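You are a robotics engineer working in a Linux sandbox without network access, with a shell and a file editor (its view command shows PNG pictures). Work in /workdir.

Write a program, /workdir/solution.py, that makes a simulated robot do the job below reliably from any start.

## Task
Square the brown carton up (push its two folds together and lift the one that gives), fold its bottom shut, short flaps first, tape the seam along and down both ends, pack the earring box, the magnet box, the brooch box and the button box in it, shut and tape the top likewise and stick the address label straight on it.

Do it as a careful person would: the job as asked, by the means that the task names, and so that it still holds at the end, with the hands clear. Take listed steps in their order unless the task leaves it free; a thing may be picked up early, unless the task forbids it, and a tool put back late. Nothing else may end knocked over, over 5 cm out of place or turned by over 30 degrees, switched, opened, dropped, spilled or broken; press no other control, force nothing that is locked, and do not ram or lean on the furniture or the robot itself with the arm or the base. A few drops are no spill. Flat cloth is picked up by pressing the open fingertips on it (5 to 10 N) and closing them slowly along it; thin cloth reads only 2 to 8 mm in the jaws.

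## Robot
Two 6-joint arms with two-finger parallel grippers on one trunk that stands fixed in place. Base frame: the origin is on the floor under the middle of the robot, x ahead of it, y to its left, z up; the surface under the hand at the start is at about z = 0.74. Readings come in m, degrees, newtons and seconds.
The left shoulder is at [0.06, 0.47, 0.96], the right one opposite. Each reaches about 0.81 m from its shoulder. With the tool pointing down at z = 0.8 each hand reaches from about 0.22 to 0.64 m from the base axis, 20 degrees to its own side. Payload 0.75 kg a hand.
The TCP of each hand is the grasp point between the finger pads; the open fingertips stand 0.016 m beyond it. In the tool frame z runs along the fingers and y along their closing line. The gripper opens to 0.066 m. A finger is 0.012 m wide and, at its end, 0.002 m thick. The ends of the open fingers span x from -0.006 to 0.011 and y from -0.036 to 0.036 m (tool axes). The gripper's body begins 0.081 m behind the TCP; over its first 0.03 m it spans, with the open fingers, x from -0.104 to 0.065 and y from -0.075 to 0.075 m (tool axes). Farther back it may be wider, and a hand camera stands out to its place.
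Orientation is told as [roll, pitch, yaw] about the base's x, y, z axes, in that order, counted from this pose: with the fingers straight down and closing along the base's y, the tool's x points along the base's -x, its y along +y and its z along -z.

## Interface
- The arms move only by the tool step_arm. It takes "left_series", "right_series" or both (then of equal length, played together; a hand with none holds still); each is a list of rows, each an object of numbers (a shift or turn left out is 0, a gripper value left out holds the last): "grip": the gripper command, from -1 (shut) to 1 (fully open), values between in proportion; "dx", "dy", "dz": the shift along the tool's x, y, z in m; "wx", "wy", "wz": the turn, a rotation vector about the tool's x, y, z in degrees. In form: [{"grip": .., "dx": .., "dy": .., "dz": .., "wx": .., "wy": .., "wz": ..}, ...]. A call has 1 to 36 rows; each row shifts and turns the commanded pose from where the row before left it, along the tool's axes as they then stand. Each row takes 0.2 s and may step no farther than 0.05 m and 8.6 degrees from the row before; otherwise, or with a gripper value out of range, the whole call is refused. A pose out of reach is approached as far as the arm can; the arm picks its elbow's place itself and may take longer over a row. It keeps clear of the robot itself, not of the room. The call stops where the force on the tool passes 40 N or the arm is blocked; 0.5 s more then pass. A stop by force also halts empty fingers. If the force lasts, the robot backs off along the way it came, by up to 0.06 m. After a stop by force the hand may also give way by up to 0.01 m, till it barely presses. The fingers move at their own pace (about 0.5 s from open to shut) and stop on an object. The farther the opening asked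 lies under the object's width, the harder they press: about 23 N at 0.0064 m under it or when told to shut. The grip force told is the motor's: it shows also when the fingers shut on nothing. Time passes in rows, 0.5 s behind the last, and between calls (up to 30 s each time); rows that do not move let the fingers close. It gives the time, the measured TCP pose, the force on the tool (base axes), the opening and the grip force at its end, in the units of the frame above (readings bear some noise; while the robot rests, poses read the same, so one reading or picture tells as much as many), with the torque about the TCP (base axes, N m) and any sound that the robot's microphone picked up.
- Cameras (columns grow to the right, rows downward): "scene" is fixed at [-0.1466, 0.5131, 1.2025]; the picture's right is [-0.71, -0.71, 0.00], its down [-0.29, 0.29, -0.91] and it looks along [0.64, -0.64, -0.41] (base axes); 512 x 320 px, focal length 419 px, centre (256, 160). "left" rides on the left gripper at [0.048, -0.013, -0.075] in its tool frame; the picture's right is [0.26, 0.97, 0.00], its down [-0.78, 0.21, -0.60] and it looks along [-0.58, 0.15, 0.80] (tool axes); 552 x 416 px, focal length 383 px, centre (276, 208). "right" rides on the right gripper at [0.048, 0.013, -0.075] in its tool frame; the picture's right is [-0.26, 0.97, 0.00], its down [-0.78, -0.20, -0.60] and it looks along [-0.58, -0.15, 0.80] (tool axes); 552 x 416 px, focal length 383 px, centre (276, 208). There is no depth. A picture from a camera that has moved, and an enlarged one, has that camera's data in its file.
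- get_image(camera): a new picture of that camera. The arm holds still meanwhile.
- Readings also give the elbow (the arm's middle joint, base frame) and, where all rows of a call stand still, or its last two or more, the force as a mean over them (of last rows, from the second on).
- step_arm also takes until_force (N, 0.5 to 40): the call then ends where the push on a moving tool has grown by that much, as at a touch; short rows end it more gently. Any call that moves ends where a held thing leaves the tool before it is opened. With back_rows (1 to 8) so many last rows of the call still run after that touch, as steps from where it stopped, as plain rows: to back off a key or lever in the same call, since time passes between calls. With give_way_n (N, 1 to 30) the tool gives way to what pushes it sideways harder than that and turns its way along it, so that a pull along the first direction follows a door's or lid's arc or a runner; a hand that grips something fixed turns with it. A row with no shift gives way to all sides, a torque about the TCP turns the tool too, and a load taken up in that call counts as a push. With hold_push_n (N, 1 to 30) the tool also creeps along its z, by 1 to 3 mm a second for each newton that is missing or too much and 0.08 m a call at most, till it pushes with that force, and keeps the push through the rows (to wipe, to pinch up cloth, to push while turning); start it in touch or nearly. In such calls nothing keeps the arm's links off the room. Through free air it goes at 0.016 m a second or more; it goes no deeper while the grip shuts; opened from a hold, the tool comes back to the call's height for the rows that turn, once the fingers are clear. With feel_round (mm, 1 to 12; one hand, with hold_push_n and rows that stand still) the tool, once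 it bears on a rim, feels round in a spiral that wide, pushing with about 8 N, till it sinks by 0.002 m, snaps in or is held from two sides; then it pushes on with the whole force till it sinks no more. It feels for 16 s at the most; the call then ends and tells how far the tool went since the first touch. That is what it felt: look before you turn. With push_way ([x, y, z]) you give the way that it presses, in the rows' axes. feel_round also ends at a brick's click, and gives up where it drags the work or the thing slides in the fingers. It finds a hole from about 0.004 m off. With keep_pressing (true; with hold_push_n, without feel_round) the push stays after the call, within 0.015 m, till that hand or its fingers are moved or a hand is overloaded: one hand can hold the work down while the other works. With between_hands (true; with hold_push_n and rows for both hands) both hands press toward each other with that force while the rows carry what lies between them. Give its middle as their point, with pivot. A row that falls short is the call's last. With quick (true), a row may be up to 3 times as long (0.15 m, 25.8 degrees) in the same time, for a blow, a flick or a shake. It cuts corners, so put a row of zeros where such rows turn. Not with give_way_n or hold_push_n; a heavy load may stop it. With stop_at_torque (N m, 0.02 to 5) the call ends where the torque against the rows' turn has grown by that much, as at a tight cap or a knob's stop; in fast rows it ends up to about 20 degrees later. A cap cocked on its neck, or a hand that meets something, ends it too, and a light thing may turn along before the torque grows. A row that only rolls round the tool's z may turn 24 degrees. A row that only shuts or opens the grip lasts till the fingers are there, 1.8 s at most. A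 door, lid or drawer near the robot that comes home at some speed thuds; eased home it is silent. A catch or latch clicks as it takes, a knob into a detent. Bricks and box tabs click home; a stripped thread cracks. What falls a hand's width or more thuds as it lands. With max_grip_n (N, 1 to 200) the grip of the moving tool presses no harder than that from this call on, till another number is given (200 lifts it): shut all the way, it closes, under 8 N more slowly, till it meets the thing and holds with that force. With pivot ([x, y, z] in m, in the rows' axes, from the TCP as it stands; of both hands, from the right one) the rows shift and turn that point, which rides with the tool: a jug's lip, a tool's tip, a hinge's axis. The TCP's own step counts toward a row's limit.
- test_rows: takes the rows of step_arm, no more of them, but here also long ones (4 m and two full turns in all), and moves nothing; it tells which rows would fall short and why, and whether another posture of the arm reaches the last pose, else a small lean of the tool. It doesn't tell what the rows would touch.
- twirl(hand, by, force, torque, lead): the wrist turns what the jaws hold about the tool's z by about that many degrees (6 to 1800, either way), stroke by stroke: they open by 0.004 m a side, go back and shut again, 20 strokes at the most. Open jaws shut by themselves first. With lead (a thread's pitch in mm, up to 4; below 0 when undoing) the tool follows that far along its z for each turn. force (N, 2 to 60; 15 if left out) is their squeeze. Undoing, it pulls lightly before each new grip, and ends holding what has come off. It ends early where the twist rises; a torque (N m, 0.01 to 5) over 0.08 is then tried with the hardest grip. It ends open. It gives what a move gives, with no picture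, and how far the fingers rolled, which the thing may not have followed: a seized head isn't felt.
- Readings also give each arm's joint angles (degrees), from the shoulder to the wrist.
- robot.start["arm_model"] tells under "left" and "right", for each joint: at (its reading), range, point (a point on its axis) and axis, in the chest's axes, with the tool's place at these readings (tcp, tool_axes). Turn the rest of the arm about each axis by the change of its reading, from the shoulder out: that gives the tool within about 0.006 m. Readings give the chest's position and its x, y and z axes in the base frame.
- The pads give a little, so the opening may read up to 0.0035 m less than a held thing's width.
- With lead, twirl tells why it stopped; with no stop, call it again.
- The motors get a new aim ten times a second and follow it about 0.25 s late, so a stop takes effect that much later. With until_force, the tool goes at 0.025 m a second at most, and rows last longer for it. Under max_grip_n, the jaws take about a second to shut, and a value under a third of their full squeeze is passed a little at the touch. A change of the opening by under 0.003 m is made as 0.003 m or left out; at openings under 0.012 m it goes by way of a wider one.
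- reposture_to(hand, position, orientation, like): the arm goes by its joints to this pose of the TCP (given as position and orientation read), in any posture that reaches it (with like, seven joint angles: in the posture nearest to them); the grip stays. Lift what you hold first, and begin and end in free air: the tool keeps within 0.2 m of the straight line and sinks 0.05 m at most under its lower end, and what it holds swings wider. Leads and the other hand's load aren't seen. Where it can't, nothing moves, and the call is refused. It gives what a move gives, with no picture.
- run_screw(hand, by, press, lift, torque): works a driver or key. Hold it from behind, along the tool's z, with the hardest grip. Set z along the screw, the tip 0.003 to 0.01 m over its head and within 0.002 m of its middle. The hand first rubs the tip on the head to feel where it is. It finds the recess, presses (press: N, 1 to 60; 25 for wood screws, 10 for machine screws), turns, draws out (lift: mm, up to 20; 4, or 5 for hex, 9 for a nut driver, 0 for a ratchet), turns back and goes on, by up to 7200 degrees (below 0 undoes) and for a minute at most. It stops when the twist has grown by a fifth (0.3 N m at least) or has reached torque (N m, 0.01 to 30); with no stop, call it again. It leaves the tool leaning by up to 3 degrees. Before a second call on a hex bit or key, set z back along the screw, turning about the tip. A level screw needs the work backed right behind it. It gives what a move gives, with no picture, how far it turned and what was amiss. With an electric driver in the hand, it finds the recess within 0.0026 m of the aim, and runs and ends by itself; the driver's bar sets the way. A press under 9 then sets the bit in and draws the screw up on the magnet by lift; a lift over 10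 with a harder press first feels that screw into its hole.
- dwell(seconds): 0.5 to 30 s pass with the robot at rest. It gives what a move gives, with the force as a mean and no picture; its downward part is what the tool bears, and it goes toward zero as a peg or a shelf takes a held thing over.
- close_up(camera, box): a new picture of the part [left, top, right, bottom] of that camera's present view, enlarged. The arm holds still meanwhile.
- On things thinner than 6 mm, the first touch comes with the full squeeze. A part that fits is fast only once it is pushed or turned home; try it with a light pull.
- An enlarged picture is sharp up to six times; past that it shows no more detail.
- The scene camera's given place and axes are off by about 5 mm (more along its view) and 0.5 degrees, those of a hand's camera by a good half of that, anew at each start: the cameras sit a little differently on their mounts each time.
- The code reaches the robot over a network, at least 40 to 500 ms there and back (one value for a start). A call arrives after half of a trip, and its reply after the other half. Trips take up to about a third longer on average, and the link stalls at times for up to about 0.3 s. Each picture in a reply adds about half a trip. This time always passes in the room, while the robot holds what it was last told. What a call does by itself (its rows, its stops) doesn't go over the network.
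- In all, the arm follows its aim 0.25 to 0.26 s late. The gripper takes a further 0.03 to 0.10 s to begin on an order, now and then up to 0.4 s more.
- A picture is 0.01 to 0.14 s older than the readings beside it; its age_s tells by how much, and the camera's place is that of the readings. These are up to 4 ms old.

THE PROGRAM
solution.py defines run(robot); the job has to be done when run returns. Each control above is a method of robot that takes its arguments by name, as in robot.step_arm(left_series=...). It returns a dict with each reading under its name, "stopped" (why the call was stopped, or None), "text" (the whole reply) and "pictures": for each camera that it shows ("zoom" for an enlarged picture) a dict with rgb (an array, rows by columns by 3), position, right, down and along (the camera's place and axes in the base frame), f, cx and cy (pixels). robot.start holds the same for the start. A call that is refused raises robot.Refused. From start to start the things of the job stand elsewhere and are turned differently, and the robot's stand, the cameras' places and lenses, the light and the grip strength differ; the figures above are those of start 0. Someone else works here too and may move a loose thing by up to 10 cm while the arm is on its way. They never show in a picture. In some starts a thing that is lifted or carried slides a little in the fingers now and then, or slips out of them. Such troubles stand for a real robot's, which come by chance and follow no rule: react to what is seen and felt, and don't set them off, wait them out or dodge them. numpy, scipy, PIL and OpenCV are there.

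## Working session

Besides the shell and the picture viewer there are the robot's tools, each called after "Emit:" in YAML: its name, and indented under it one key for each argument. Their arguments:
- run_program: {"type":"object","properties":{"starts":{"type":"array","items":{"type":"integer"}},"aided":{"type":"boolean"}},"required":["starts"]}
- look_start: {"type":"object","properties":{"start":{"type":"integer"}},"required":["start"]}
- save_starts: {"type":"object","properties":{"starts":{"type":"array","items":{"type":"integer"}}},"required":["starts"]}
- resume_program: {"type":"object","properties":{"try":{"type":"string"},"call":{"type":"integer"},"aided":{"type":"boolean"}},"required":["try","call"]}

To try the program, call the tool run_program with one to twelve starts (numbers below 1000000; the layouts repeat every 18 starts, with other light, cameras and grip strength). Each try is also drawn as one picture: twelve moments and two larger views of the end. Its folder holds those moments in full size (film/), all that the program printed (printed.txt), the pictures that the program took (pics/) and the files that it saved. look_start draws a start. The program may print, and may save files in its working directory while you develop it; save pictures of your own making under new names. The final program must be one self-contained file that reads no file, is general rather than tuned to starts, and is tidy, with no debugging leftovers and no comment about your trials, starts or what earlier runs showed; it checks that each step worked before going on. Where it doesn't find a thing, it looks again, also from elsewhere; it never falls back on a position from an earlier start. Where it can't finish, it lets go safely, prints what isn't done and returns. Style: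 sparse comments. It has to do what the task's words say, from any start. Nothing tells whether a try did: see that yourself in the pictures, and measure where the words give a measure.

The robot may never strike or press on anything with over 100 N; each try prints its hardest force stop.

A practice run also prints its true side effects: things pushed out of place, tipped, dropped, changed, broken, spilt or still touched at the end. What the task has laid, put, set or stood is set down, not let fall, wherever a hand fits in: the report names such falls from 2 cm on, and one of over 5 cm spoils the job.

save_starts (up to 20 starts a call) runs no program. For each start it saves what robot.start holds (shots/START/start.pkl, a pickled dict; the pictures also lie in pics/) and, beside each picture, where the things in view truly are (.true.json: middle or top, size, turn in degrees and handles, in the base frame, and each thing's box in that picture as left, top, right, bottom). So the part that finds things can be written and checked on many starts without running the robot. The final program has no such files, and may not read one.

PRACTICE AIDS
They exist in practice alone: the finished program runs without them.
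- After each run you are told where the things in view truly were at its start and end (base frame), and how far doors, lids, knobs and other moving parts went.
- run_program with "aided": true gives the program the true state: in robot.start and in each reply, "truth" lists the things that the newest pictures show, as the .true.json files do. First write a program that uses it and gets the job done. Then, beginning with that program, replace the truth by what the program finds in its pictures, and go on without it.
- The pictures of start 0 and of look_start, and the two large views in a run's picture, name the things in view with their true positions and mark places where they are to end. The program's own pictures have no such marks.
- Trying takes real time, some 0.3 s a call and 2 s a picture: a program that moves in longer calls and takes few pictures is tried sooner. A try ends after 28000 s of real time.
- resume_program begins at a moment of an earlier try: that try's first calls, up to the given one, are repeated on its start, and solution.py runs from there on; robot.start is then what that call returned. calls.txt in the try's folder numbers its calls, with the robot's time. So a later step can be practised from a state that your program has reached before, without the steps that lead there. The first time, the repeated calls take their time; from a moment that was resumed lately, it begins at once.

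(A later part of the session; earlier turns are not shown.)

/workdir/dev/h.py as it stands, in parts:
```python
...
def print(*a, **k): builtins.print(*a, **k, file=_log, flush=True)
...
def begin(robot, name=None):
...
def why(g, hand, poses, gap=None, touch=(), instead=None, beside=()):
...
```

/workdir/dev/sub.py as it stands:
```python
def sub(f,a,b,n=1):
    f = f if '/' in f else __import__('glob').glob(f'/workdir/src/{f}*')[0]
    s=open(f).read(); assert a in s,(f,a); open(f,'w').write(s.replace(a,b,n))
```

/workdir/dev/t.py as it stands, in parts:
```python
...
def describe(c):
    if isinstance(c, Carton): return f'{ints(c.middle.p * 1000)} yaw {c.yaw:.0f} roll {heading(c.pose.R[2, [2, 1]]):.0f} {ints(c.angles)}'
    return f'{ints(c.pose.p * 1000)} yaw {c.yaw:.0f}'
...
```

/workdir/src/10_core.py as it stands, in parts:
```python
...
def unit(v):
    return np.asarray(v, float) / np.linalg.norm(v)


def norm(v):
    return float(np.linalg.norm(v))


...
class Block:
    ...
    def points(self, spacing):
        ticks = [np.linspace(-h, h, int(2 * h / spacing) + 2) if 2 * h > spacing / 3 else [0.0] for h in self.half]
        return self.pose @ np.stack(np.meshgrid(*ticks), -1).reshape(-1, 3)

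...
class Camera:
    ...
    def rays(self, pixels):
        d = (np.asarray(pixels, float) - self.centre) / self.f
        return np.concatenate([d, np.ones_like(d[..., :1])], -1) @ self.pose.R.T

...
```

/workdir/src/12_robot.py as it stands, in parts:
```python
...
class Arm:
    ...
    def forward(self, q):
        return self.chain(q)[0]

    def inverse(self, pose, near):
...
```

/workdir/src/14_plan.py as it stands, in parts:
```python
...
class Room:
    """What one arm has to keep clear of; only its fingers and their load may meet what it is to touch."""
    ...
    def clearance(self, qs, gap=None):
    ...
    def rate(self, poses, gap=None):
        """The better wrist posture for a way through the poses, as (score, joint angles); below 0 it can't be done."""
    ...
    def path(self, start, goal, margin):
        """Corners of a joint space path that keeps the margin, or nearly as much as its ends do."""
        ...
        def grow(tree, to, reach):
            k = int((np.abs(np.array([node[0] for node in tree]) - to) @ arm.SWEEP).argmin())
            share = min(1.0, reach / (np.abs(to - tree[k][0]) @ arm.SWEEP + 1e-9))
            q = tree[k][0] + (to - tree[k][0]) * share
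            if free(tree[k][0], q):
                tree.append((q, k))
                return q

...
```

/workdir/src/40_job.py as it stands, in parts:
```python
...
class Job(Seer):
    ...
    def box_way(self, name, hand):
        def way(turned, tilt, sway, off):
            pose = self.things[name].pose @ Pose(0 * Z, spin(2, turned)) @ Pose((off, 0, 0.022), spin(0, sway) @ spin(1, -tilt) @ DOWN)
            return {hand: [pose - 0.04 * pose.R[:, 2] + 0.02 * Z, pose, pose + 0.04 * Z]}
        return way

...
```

```bash
cd /workdir; for n in 3 17 7; do echo "--- $n"; grep -v "<<<" tmp/dry_$n.txt | tail -9 | cut -c1-230; done; cat > tmp/k2.py <<'E'
import os,sys; os.environ['DRY']='1'; sys.path.insert(0,'/workdir/dev')
from t import *
for n in range(18):
    try: g=begin(None,f'dry_square_{n}')
    except Exception: continue
    print(n, describe(g.carton)[:28], 'depth %.3f edge %.3f'%(g.depth,g.edge), 'feeder',describe(g.things['feeder']), 'leaf',describe(g.things['leaflet']), 'gun', describe(g.things['gun']))
E
python3 tmp/k2.py
```

```text
--- 3
#56 lift a fold: [-0.04, 20] {l: (12, 16), r: (40, 39)} 0s
#69 push the folds together: [30, 46] {l: (9, 12), r: (39, 40)} 0s
== stand 80
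  WHY move the carton (0.0, (0.44, -0.03, -88), (clasp, 0, 10, 0)) left m -8 [-33  75  42  85 -64 -18] q5 64 (-9, 'feeder', 10, '0/23') | m -8 [-33  75  42 -95  64 162] q5 64 (-9, 'feeder', 10, '0/23')
  WHY move the carton (0.0, (0.44, -0.03, -88), (clasp, 0, 10, 0)) right m -89 [ 17  43  98  92  80 264] q5 72 (26, 'table', 24, '0/23') | m 20 [ 13  45  99 -91 -82  81] q5 72 (26, 'table', 24, '0/23')
  WHY move the carton (0.075, (0.44, -0.055, -88), (clasp, 0, 10, 0)) left m -8 [-33  75  42  85 -64 -18] q5 64 (-9, 'feeder', 10, '0/23') | m -8 [-33  75  42 -95  64 162] q5 64 (-9, 'feeder', 10, '0/23')
  WHY move the carton (0.075, (0.44, -0.055, -88), (clasp, 0, 10, 0)) right m -88 [ 14  43 100  89  82 263] q5 73 (26, 'table', 24, '0/23') | m 18 [  9  45 100 -94 -84  80] q5 73 (26, 'table', 24, '0/23')
  WHY move the carton (0.075, (0.44, -0.004, -88), (clasp, 0, 10, 0)) left m -8 [-33  75  42  85 -64 -18] q5 64 (-9, 'feeder', 10, '0/23') | m -8 [-33  75  42 -95  64 162] q5 64 (-9, 'feeder', 10, '0/23')
  WHY move the carton (0.075, (0.44, -0.004, -88), (clasp, 0, 10, 0)) right m -91 [ 20  44  96  94  78 265] q5 71 (26, 'table', 24, '0/23') | m 20 [ 20  47  95 -86 -78  83] q5 71 (26, 'table', 24, '0/23')
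--- 17
== square 108
#108 slide the flat carton: [] {r: (41, 44), l: (7, 11)} 0s
#116 slide the flat carton: [] {r: (43, 49), l: (7, 11)} 0s
#123 slide the flat carton: [] {r: (43, 49)} 0s
#128 slide the flat carton: [] {r: (46, 49), l: (8, 11)} 0s
#135 slide the flat carton: [] {r: (46, 49)} 0s
#140 lift a fold: [-0.04, 20] {l: (12, 16), r: (30, 26)} 0s
#152 push the folds together: [30, 46] {l: (9, 10), r: (29, 52)} 0s
== stand 163
--- 7
#55 slide the flat carton: [] {r: (39, 42), l: (9, 11)} 0s
#63 lift a fold: [-0.04, 44] {l: (20, 5), r: (27, 17)} 0s
#75 push the folds together: [0, 46] {l: (10, 13), r: (28, 49)} 0s
== stand 86
#86 move the carton: [(0.385, -0.03, -88), (clasp, 0, 16, 0)] {l: (10, 15), r: (18, 32)} 0s
== shut 95
#95 fold the short flaps: [1, 0.025] {l: (33, 4), r: (41, 4)} 0s
#103 fold the long flaps: [1, 42, 0.04] {l: (29, 27), r: (49, 39)} 0s
== seal 109
0 [460,-113,818] yaw -89 roll  depth 0.431 edge 0.256 feeder [622,183,741] yaw -107 leaf [623,-153,740] yaw 6 gun [524,-547,768] yaw 11
1 [424,-26,821] yaw -97 roll 9 depth 0.385 edge 0.246 feeder [595,213,743] yaw -77 leaf [579,-109,740] yaw -12 gun [491,-442,772] yaw 7
2 [437,-173,820] yaw -97 roll  depth 0.427 edge 0.246 feeder [595,85,742] yaw -91 leaf [615,-266,740] yaw -1 gun [452,-601,771] yaw 9
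3 [482,-153,823] yaw -105 roll depth 0.440 edge 0.304 feeder [640,173,744] yaw -100 leaf [667,-146,740] yaw -3 gun [523,-556,772] yaw 7
4 [414,-172,817] yaw -112 roll depth 0.440 edge 0.252 feeder [599,104,739] yaw -85 leaf [634,-247,740] yaw 0 gun [522,-558,767] yaw -3
5 [461,-103,821] yaw -86 roll  depth 0.440 edge 0.302 feeder [693,220,743] yaw -81 leaf [655,-161,740] yaw -1 gun [589,-475,774] yaw 5
6 [437,-153,818] yaw -96 roll  depth 0.425 edge 0.244 feeder [608,176,738] yaw -97 leaf [619,-219,740] yaw 2 gun [447,-538,769] yaw 1
7 [407,-138,821] yaw -105 roll depth 0.385 edge 0.326 feeder [608,87,742] yaw -86 leaf [568,-211,740] yaw -1 gun [424,-509,772] yaw -1
8 [454,-198,822] yaw -100 roll depth 0.436 edge 0.252 feeder [601,94,742] yaw -90 leaf [626,-256,740] yaw 0 gun [468,-594,772] yaw 13
9 [396,-88,817] yaw -109 roll  depth 0.385 edge 0.254 feeder [618,96,737] yaw -109 leaf [596,-255,740] yaw 10 gun [456,-582,766] yaw 3
11 [430,-33,822] yaw -97 roll 9 depth 0.402 edge 0.246 feeder [619,224,743] yaw -69 leaf [591,-106,740] yaw 2 gun [494,-411,774] yaw -2
12 [394,-122,818] yaw -109 roll depth 0.413 edge 0.250 feeder [580,194,740] yaw -105 leaf [604,-109,740] yaw -2 gun [515,-532,768] yaw 14
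13 [444,-114,819] yaw -90 roll  depth 0.440 edge 0.266 feeder [610,144,740] yaw -90 leaf [640,-204,740] yaw 0 gun [478,-543,770] yaw 10
14 [445,-153,820] yaw -97 roll  depth 0.427 edge 0.254 feeder [576,102,742] yaw -87 leaf [619,-268,740] yaw 1 gun [450,-516,771] yaw 10
15 [485,-60,821] yaw -89 roll 9 depth 0.440 edge 0.302 feeder [650,199,743] yaw -90 leaf [675,-148,740] yaw 1 gun [522,-487,773] yaw 10
16 [437,-73,819] yaw -98 roll 9 depth 0.426 edge 0.250 feeder [621,201,739] yaw -109 leaf [615,-109,740] yaw 2 gun [434,-493,769] yaw 14
17 [429,-192,819] yaw -109 roll depth 0.409 edge 0.252 feeder [609,130,738] yaw -116 leaf [600,-199,740] yaw 1 gun [495,-524,768] yaw 9
```

```bash
cd /workdir; PYTHONPATH=dev python3 - <<'E'
from sub import sub
sub('10','''        self.p = np.array([b.pose.p for b in blocks]).reshape(-1, 1, 3)
        self.R = np.array([b.pose.R for b in blocks]).reshape(-1, 3, 3)
        self.half = np.array([b.half for b in blocks]).reshape(-1, 1, 3)

    def distance(self, points):
        d = np.abs((points - self.p) @ self.R) - self.half
        return (np.linalg.norm(np.maximum(d, 0), axis=2) + np.minimum(d.max(2), 0)).min(0, initial=9.0)

    def depth(self, eye, rays):
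        """How many of its lengths each ray runs before it meets the solid."""
        start, step = (eye - self.p) @ self.R, rays @ self.R + 1e-12
        a, b = (-self.half - start) / step, (self.half - start) / step
        enter, leave = np.minimum(a, b).max(2), np.maximum(a, b).min(2)
''','''        self.p = np.array([b.pose.p for b in blocks]).reshape(-1, 3)
        self.R = np.array([b.pose.R for b in blocks]).reshape(-1, 3, 3)
        self.half = np.array([b.half for b in blocks]).reshape(-1, 3).T[..., None]
        self.axes = np.ascontiguousarray(self.R.transpose(2, 0, 1))
        self.origin = (self.axes * self.p).sum(2, keepdims=True)

    def distance(self, points):
        d = np.abs(self.axes @ points.T - self.origin) - self.half
        return (np.sqrt((np.maximum(d, 0) ** 2).sum(0)) + np.minimum(d.max(0), 0)).min(0, initial=9.0)

    def depth(self, eye, rays):
        """How many of its lengths each ray runs before it meets the solid."""
        start, step = self.axes @ eye[:, None] - self.origin, self.axes @ rays.T + 1e-12
        a, b = (-self.half - start) / step, (self.half - start) / step
        enter, leave = np.minimum(a, b).max(0), np.maximum(a, b).min(0)
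''')
sub('25','solid.p[self.part, 0]','solid.p[self.part]')
sub('14','''    return (np.linalg.norm(a[0][..., None, :] - b[0][..., None, :, :], axis=-1) - b[1]).min(-1) - a[1]
''','''    squares = (b[0] ** 2).sum(-1)[..., None] + (a[0] ** 2).sum(-1)[..., None, :] - 2 * b[0] @ np.swapaxes(a[0], -1, -2)
    return (np.sqrt(np.abs(squares)) - b[1][:, None]).min(-2) - a[1]
''')
sub('14','''    def path(self, start, goal, margin):''','''    def path(self, start, goal, margin, attempts):''')
sub('14','''        for attempt in range(3000):
            mine, theirs = trees[attempt % 2], trees[1 - attempt % 2]
            spread = vec(15, 20, 20, 20, 20, 20) * rng.uniform(0.2, 1.5 + attempt / 300)
            to = start + (goal - start) * rng.integers(3) / 2 + rng.normal(size=6) * spread - vec(0, 10, 0, 0, 0, 0)
            q = grow(mine, np.clip(to, arm.LOW + vec(8, 60, 40, 8, 8, 8), arm.HIGH - 8), rng.choice([0.08, 0.25, 1.0]))
''','''        for attempt in range(attempts):
            mine, theirs = trees[attempt % 2], trees[1 - attempt % 2]
            if attempt < 16 or attempt % 6 < 2:
                near = mine[rng.integers(len(mine))][0]
                pose = arm.forward(near)
                to = arm.inverse(pose + rng.uniform(0.03, 0.1) * unit(Z - rng.random() * pose.R[:, 2] + rng.normal(size=3) * min(attempt / 60, 0.6)), near)
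            else:
                spread = vec(15, 20, 20, 20, 20, 20) * rng.uniform(0.2, 1.5 + attempt / 300)
                to = start + (goal - start) * rng.integers(3) / 2 + rng.normal(size=6) * spread - vec(0, 10, 0, 0, 0, 0)
            q = grow(mine, np.clip(to, arm.LOW + vec(8, 60, 30, 8, 8, 8), arm.HIGH - 8), rng.choice([0.08, 0.25, 1.0]))
''')
sub('14','''room.path(arm.q, q, 0.025) or room.path(arm.q, q, 0.01)''','''room.path(arm.q, q, 0.025, 800) or room.path(arm.q, q, 0.01, 3000)''')
E
cat >> dev/h.py <<'E'
_path = Room.path
def path_(s, a, b, margin, n):
    r = _path(s, a, b, margin, n); c = s.clearance(np.array([a, b])) * 1000
    if r is None or c.min() < -6: print(f'   path {s.arm.name} {margin} {"FAILED" if r is None else len(r)} ends {c.round()}')
    return r
Room.path = path_
E
python3 tmp/k3.py 13 | cut -c1-130 | tail -32 | head -14; dev/all shut2 13 6; grep -h -B1 "path" tmp/dry_13.txt tmp/dry_6.txt | cut -c1-120
```

```text
   ncalls  tottime  percall  cumtime  percall filename:lineno(function)
        1    0.000    0.000   19.674   19.674 /workdir/dev/t.py:101(steps)
       33    0.001    0.000   17.535    0.531 /workdir/dev/h.py:172(enter_)
       33    0.001    0.000   17.534    0.531 m.py:801(enter)
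       26    0.001    0.000   15.624    0.601 m.py:1318(reach)
       51    0.004    0.000   15.204    0.298 m.py:764(travel)
       56    0.001    0.000   13.787    0.246 /workdir/dev/h.py:191(path_)
       56    0.184    0.003   13.755    0.246 m.py:697(path)
    18049    0.417    0.000   13.048    0.001 m.py:670(clearance)
     8576    0.151    0.000   12.951    0.002 m.py:704(free)
     8740    0.008    0.000   12.554    0.001 {built-in method builtins.all}
    25791    0.055    0.000   12.509    0.000 m.py:707(<genexpr>)
     6588    0.093    0.000    9.125    0.001 m.py:713(grow)
13: == shut2 258 ok (15s)
6: == shut2 292 ok (25s)
#79 move the carton: [(0.44, -0.03, -88), (clasp, 0, 10, 0)] {l: (14, 16), r: (21, 24)} 0s
   path left 0.025 FAILED ends [37. 20.]
--
#227 pack the magnet box: [] {l: (9, 10)} 0s
   path left 0.025 FAILED ends [ 4. 12.]
#233 pick the brooch box up: [180, 22, 0, 0] {l: (39, 5)} 0s
   path left 0.025 FAILED ends [12. 33.]
--
#252 pack the button box: [] {l: (12, 10)} 0s
   path left 0.025 FAILED ends [31. 12.]
--
#258 fold the short flaps: [1, 0.025] {l: (37, 32), r: (25, 18)} 0s
   path left 0.025 FAILED ends [12. 61.]
--
#55 slide the flat carton: [] {r: (31, 36), l: (14, 13)} 0s
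   path left 0.025 FAILED ends [31. 14.]
--
#102 push the folds together: [0, 46] {l: (11, 12), r: (44, 45)} 0s
   path left 0.025 FAILED ends [14. 14.]
--
#113 move the carton: [(0.425, -0.03, -88), (clasp, 0, 10, 0)] {l: (8, 15), r: (18, 22)} 0s
   path left 0.025 FAILED ends [30. 18.]
--
#175 hold the carton: [-0.02, -65, 72, -1] {l: (11, 13)} 0s
   path left 0.025 FAILED ends [61. 13.]
--
#207 move the carton: [(0.425, -0.03, -88), (cage, 1, 32, 30, 0)] {l: (15, 25), r: (26, 45)} 0s
   path left 0.025 FAILED ends [13.  6.]
--
#262 pack the magnet box: [] {l: (9, 10)} 0s
   path left 0.025 FAILED ends [23. 12.]
#268 pick the brooch box up: [0, 22, 0, 0] {l: (32, 17)} 0s
   path left 0.025 FAILED ends [12. 38.]
--
#287 pack the button box: [] {l: (12, 10)} 0s
   path left 0.025 FAILED ends [29. 12.]
--
#292 fold the short flaps: [1, 0.025] {l: (37, 32), r: (25, 18)} 0s
   path left 0.025 FAILED ends [12. 61.]
```

```bash
cd /workdir; PYTHONPATH=dev python3 - <<'E'
from sub import sub
sub('14','''    def path(self, start, goal, margin, attempts):
        """Corners of a joint space path that keeps the margin, or nearly as much as its ends do."""''','''    def path(self, start, goal, margin, run_up, attempts):
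        """Corners of a joint space path that keeps the margin, but near its ends only what these have."""''')
sub('14','''            need = np.minimum(margin, (given + 0.08 * (np.abs(qs[:, None] - ends) @ arm.SWEEP)).min(1))
''','''            way = np.abs(qs[:, None] - ends) @ arm.SWEEP
            need = np.minimum(given + 0.08 * way, np.maximum(given, 0.006) + 0.08 * np.maximum(way - run_up, 0)).min(1, initial=margin)
''')
sub('14','''room.path(arm.q, q, 0.025, 800) or room.path(arm.q, q, 0.01, 3000)''','''room.path(arm.q, q, 0.025, 0, 200) or room.path(arm.q, q, 0.023, 0.2, 1000) or room.path(arm.q, q, 0.01, 0.2, 3000)''')
E
python3 - <<'E'
s=open('/workdir/dev/h.py').read()
s=s.replace("def path_(s, a, b, margin, n):\n    r = _path(s, a, b, margin, n)","def path_(s, a, b, margin, u, n):\n    r = _path(s, a, b, margin, u, n)").replace("if r is None or c.min() < -6:","if (r is None and u) or (r and c.min() < -6):")
open('/workdir/dev/h.py','w').write(s)
E
dev/all shut2 13 6; grep -h -B1 "path" tmp/dry_13.txt tmp/dry_6.txt | cut -c1-120
```

```text
13: == shut2 258 ok (12s)
6: == shut2 292 ok (17s)
```

```bash
cd /workdir; cat > tmp/k4.py <<'E'
import os,sys; os.environ['DRY']='1'; sys.path.insert(0,'/workdir/dev')
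from t import *
g=begin(None,'see_10')
for k,t in g.things.items(): print(k,describe(t)[:30])
name='brooch box'
for hand in HANDS:
    way=g.box_way(name,hand); R=Room(g,hand,[name,'table','beyond']); out=[]
    for turned,tilt,sway,off in product((0,90,180,270),(22,35,46,56,-30,-42,-52),(0,13,-13,24,-24,35,-35),(0,.014,-.014)):
        p=way(turned,tilt,sway,off)[hand]; sc,qs=R.rate(p,0.066)
        if sc>0: out.append((round(sc,2),turned,tilt,sway,off))
    print(hand,[o for o in sorted(out)[::-1] if o[1]%180==0][:8]); print(hand,[o for o in sorted(out)[::-1] if o[1]%180][:4])
for tilt,sway in ((35,13),(35,-13),(46,13),(46,-13)):
  for turned in (0,180): print(turned,tilt,sway,why(g,'right',g.box_way(name,'right')(turned,tilt,sway,0)['right'],0.066,[name,'table'])[:70])
E
python3 tmp/k4.py
```

```text
table [0,0,0] yaw 0
robot [0,0,0] yaw 0
beyond [0,0,0] yaw 0
leaflet [670,-265,740] yaw -2
feeder [665,111,741] yaw -71
gun [495,-529,772] yaw -4
carton [397,-231,748] yaw -89 roll 90
earring box [541,219,740] yaw -179
magnet box [526,126,741] yaw -166
brooch box [590,-25,741] yaw 170
button box [387,41,740] yaw -48
left [(np.float64(0.09), 180, 35, -35, -0.014), (np.float64(0.08), 180, 56, -35, -0.014), (np.float64(0.07), 180, 46, -24, -0.014), (np.float64(0.0), 180, 56, -24, -0.014)]
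left []
right [(np.float64(0.51), 180, 22, 35, -0.014), (np.float64(0.38), 180, 35, 24, -0.014), (np.float64(0.37), 0, -30, -35, 0.014), (np.float64(0.36), 180, 35, 35, 0), (np.float64(0.35), 180, 35, 35, -0.014), (np.float64(0.34), 180, 22, 35, 0), (np.float64(0.33), 0, -30, -24, 0.014), (np.float64(0.33), 0, -42, -24, 0.014)]
right [(np.float64(0.51), 270, 35, -24, -0.014), (np.float64(0.5), 270, 46, -24, -0.014), (np.float64(0.46), 90, -30, 24, 0.014), (np.float64(0.4), 270, 22, -35, -0.014)]
0 35 13 m -15 [  35   81   12   19  120 -126] q5 120 (-3, 'carton', 31, '3/6')
180 35 13 m -5 [ 46  71  33 -29  49  74] q5 47 (11, 'robot', 0, '0/6') | m -5 [ 
0 35 -13 m -15 [  31   81   12   33  106 -139] q5 106 (-6, 'carton', 27, '3/6')
180 35 -13 m -15 [ 50  82  12 -36  80  60] q5 80 (19, 'robot', 0, '3/6') | m -15 
0 46 13 m -16 [  34   83   12   28  125 -123] q5 125 (5, 'carton', 31, '3/6') 
180 46 13 m -3 [ 49  70  41 -49  44  93] q5 44 (11, 'robot', 0, '0/6') | m -3 [ 
0 46 -13 m -16 [  30   83   12   39  113 -139] q5 113 (1, 'carton', 27, '3/6') 
180 46 -13 m -17 [ 52  84  12 -47  74  65] q5 74 (18, 'robot', 0, '3/6') | m -17 
```

Emit:
look_start:
  start: 10

```text
clock: 0.0
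left_position: [0.3473, 0.6891, 0.9719]
left_orientation: [-1.2, 1.7, 0.0]
left_force: [-1.1, 0.7, 0.9]
left_torque: [0.03, -0.04, 0.02]
left_finger_gap: 0.0661
left_finger_force: 0.1
left_joint angles: [-37.3, 4.0, 0.0, 102.1, -0.1, 75.9, -37.3]
left_elbow: [0.1241, 0.5191, 1.255]
right_position: [0.4107, -0.2504, 1.0283]
right_orientation: [-0.5, 0.4, 0.1]
right_force: [1.9, 0.9, -0.5]
right_torque: [-0.02, 0.01, 0.0]
right_finger_gap: 0.0661
right_finger_force: 0.2
right_joint angles: [32.1, 11.1, 0.0, 81.7, -0.1, 87.8, 32.0]
right_elbow: [0.1589, -0.408, 1.243]
chest position: [-0.0001, 0.0002, 0.9601]
chest axes: [[1.0, 0.0, 0.0], [0.0, 1.0, 0.0], [0.0, 0.0, 1.0]]
pictures: runs/074_start10/pics/000_scene.png, runs/074_start10/pics/000_right.png, runs/074_start10/pics/000_left.png
```

View /workdir/runs/074_start10/pics/000_scene.png

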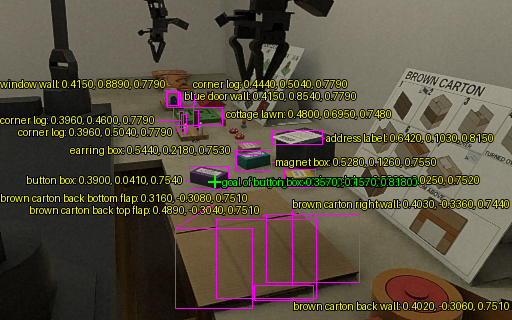

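```bash
cd /workdir; cat > tmp/k4.py <<'E'
import os,sys; os.environ['DRY']='1'; sys.path.insert(0,'/workdir/dev')
from t import *
g=begin(None,'see_10')
name='brooch box'
for hand in HANDS:
    way=g.box_way(name,hand); R=Room(g,hand,[name,'table','beyond']); out=[]
    for turned,ask,tilt,sway,off in product((0,180),(0,15,-15),(35,46,56,-30,-42,-52),(0,13,-13),(0,.014,-.014)):
        p=way(turned+ask,tilt,sway,off)[hand]; sc,qs=R.rate(p,0.066)
        if sc>0: out.append((round(float(sc),2),turned+ask,tilt,sway,off))
    print(hand,[o for o in sorted(out)[::-1]][:12])
E
python3 tmp/k4.py; cat src/20_calib.py | sed -n 1,75p
```

```text
left [(0.11, 165, 46, -13, -0.014), (0.08, 165, 56, -13, -0.014), (0.03, 165, 56, 0, -0.014), (0.02, -15, -42, 13, 0.014)]
right [(0.46, 195, 46, 13, -0.014), (0.43, 15, -42, -13, 0.014), (0.38, 195, 56, 13, -0.014), (0.34, 195, 35, 13, -0.014), (0.27, 195, 46, 13, 0), (0.23, 15, -42, -13, 0), (0.22, 195, 56, 13, 0), (0.18, 15, -30, -13, 0.014), (0.12, 195, 56, 0, -0.014), (0.1, 195, 46, 0, -0.014), (0.09, 195, 35, 13, 0), (0.05, 195, 46, 13, 0.014)]


# ---------------------------------------------------------------- calibration

def features(view):
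    grey = cv2.cvtColor(view.rgb, cv2.COLOR_RGB2GRAY)
    grey = cv2.convertScaleAbs(grey, alpha=200.0 / max(np.percentile(grey, 98), 20))
    points, marks = cv2.SIFT_create(1500, contrastThreshold=0.012).detectAndCompute(grey, (view.free > 8).astype(np.uint8))
    if marks is None:
        return np.zeros((0, 2)), np.zeros((0, 128), np.float32)
    return np.array([k.pt for k in points]) - 0.25, np.sqrt(marks / (marks.sum(1, keepdims=True) + 1e-9))


def link_features(views, found, slack):
    """Tracks of features that look alike and whose rays meet within slack (radians)."""
    rays = [v.rays(f[0]) for v, f in zip(views, found)]
    rays = [r / np.linalg.norm(r, axis=1, keepdims=True) for r in rays]
    links = []
    for i, a in enumerate(views):
        for j, b in enumerate(views[:i]):
            base = b.pose.p - a.pose.p
            if min(len(rays[i]), len(rays[j])) < 2 or norm(base) < 0.01:
                continue
            cost = 2 - 2 * found[i][1] @ found[j][1].T
            planes = np.cross(base, rays[i])
            planes /= np.linalg.norm(planes, axis=1, keepdims=True)
            cost[np.abs(planes @ rays[j].T) > slack] = 4
            best = cost.argmin(1)
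            two = np.partition(cost, 1, axis=1)
            own = np.arange(len(best))
            good = (two[:, 0] < 0.55 * np.minimum(two[:, 1], 0.45)) & (cost.argmin(0)[best] == own)
            own, best = own[good], best[good]
            if slack > 0.02:
                if len(own) < 10:
                    continue
                flat = lambda v, px: (px - v.centre) / v.f
                kept = cv2.findEssentialMat(flat(a, found[i][0][own]), flat(b, found[j][0][best]), np.eye(3),
                                            cv2.RANSAC, 0.999, 1.2 / a.f)[1]
                if kept is None or kept.sum() < 10:
                    continue
                own, best = own[kept[:, 0] > 0], best[kept[:, 0] > 0]
            links += [((i, int(m)), (j, int(n))) for m, n in zip(own, best)]
    groups = {}
    for a, b in links:
        ga, gb = groups.setdefault(a, {a[0]: a[1]}), groups.setdefault(b, {b[0]: b[1]})
        if ga is not gb and not ga.keys() & gb.keys():
            ga.update(gb)
            groups.update({item: ga for item in gb.items()})
    points, sightings = [], []
    for group in {id(g): g for g in groups.values()}.values():
        across = [np.eye(3) - np.outer(rays[i][k], rays[i][k]) for i, k in group.items()]
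        if np.linalg.eigvalsh(sum(across))[0] < 0.01:
            continue
        p = np.linalg.solve(sum(across), sum(Q @ views[i].pose.p for Q, i in zip(across, group)))
        if TABLE - 0.08 < p[2] < 1.1 and 0.2 < p[0] < 1.0:
            sightings += [(i, len(points), *found[i][0][k]) for i, k in group.items()]
            points.append(p)
    return np.array(points), np.array(sightings)


def adjust(rig, views, points, sightings, blur):
    """Bundle adjustment of the joint offsets, the camera mounts and the scene camera."""
    which, point, pixels = sightings[:, 0].astype(int), sightings[:, 1].astype(int), sightings[:, 2:]
    focal = np.array([v.f for v in views])[which, None]
    centre = np.array([v.centre for v in views])[which]
    spread = np.r_[np.tile([1.0, 1.0, 1.0, 3.0, 3.0, 4.0] + [0.004] * 3 + [0.25] * 3, 2), [0.007] * 3, [0.5] * 3]
    scene_told = Camera(rig.robot.start['pictures']['scene']).pose

    def state():
        parts = [np.r_[a.offset, a.mount.p, rotvec(a.mount.R)] for a in rig.arms.values()]
        d = scene_told.inv @ rig.scene.pose
        return np.r_[parts[0], parts[1], d.p, rotvec(d.R)]

    def apply(x):
        for arm, v in zip(rig.arms.values(), x[:24].reshape(2, 12)):
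```

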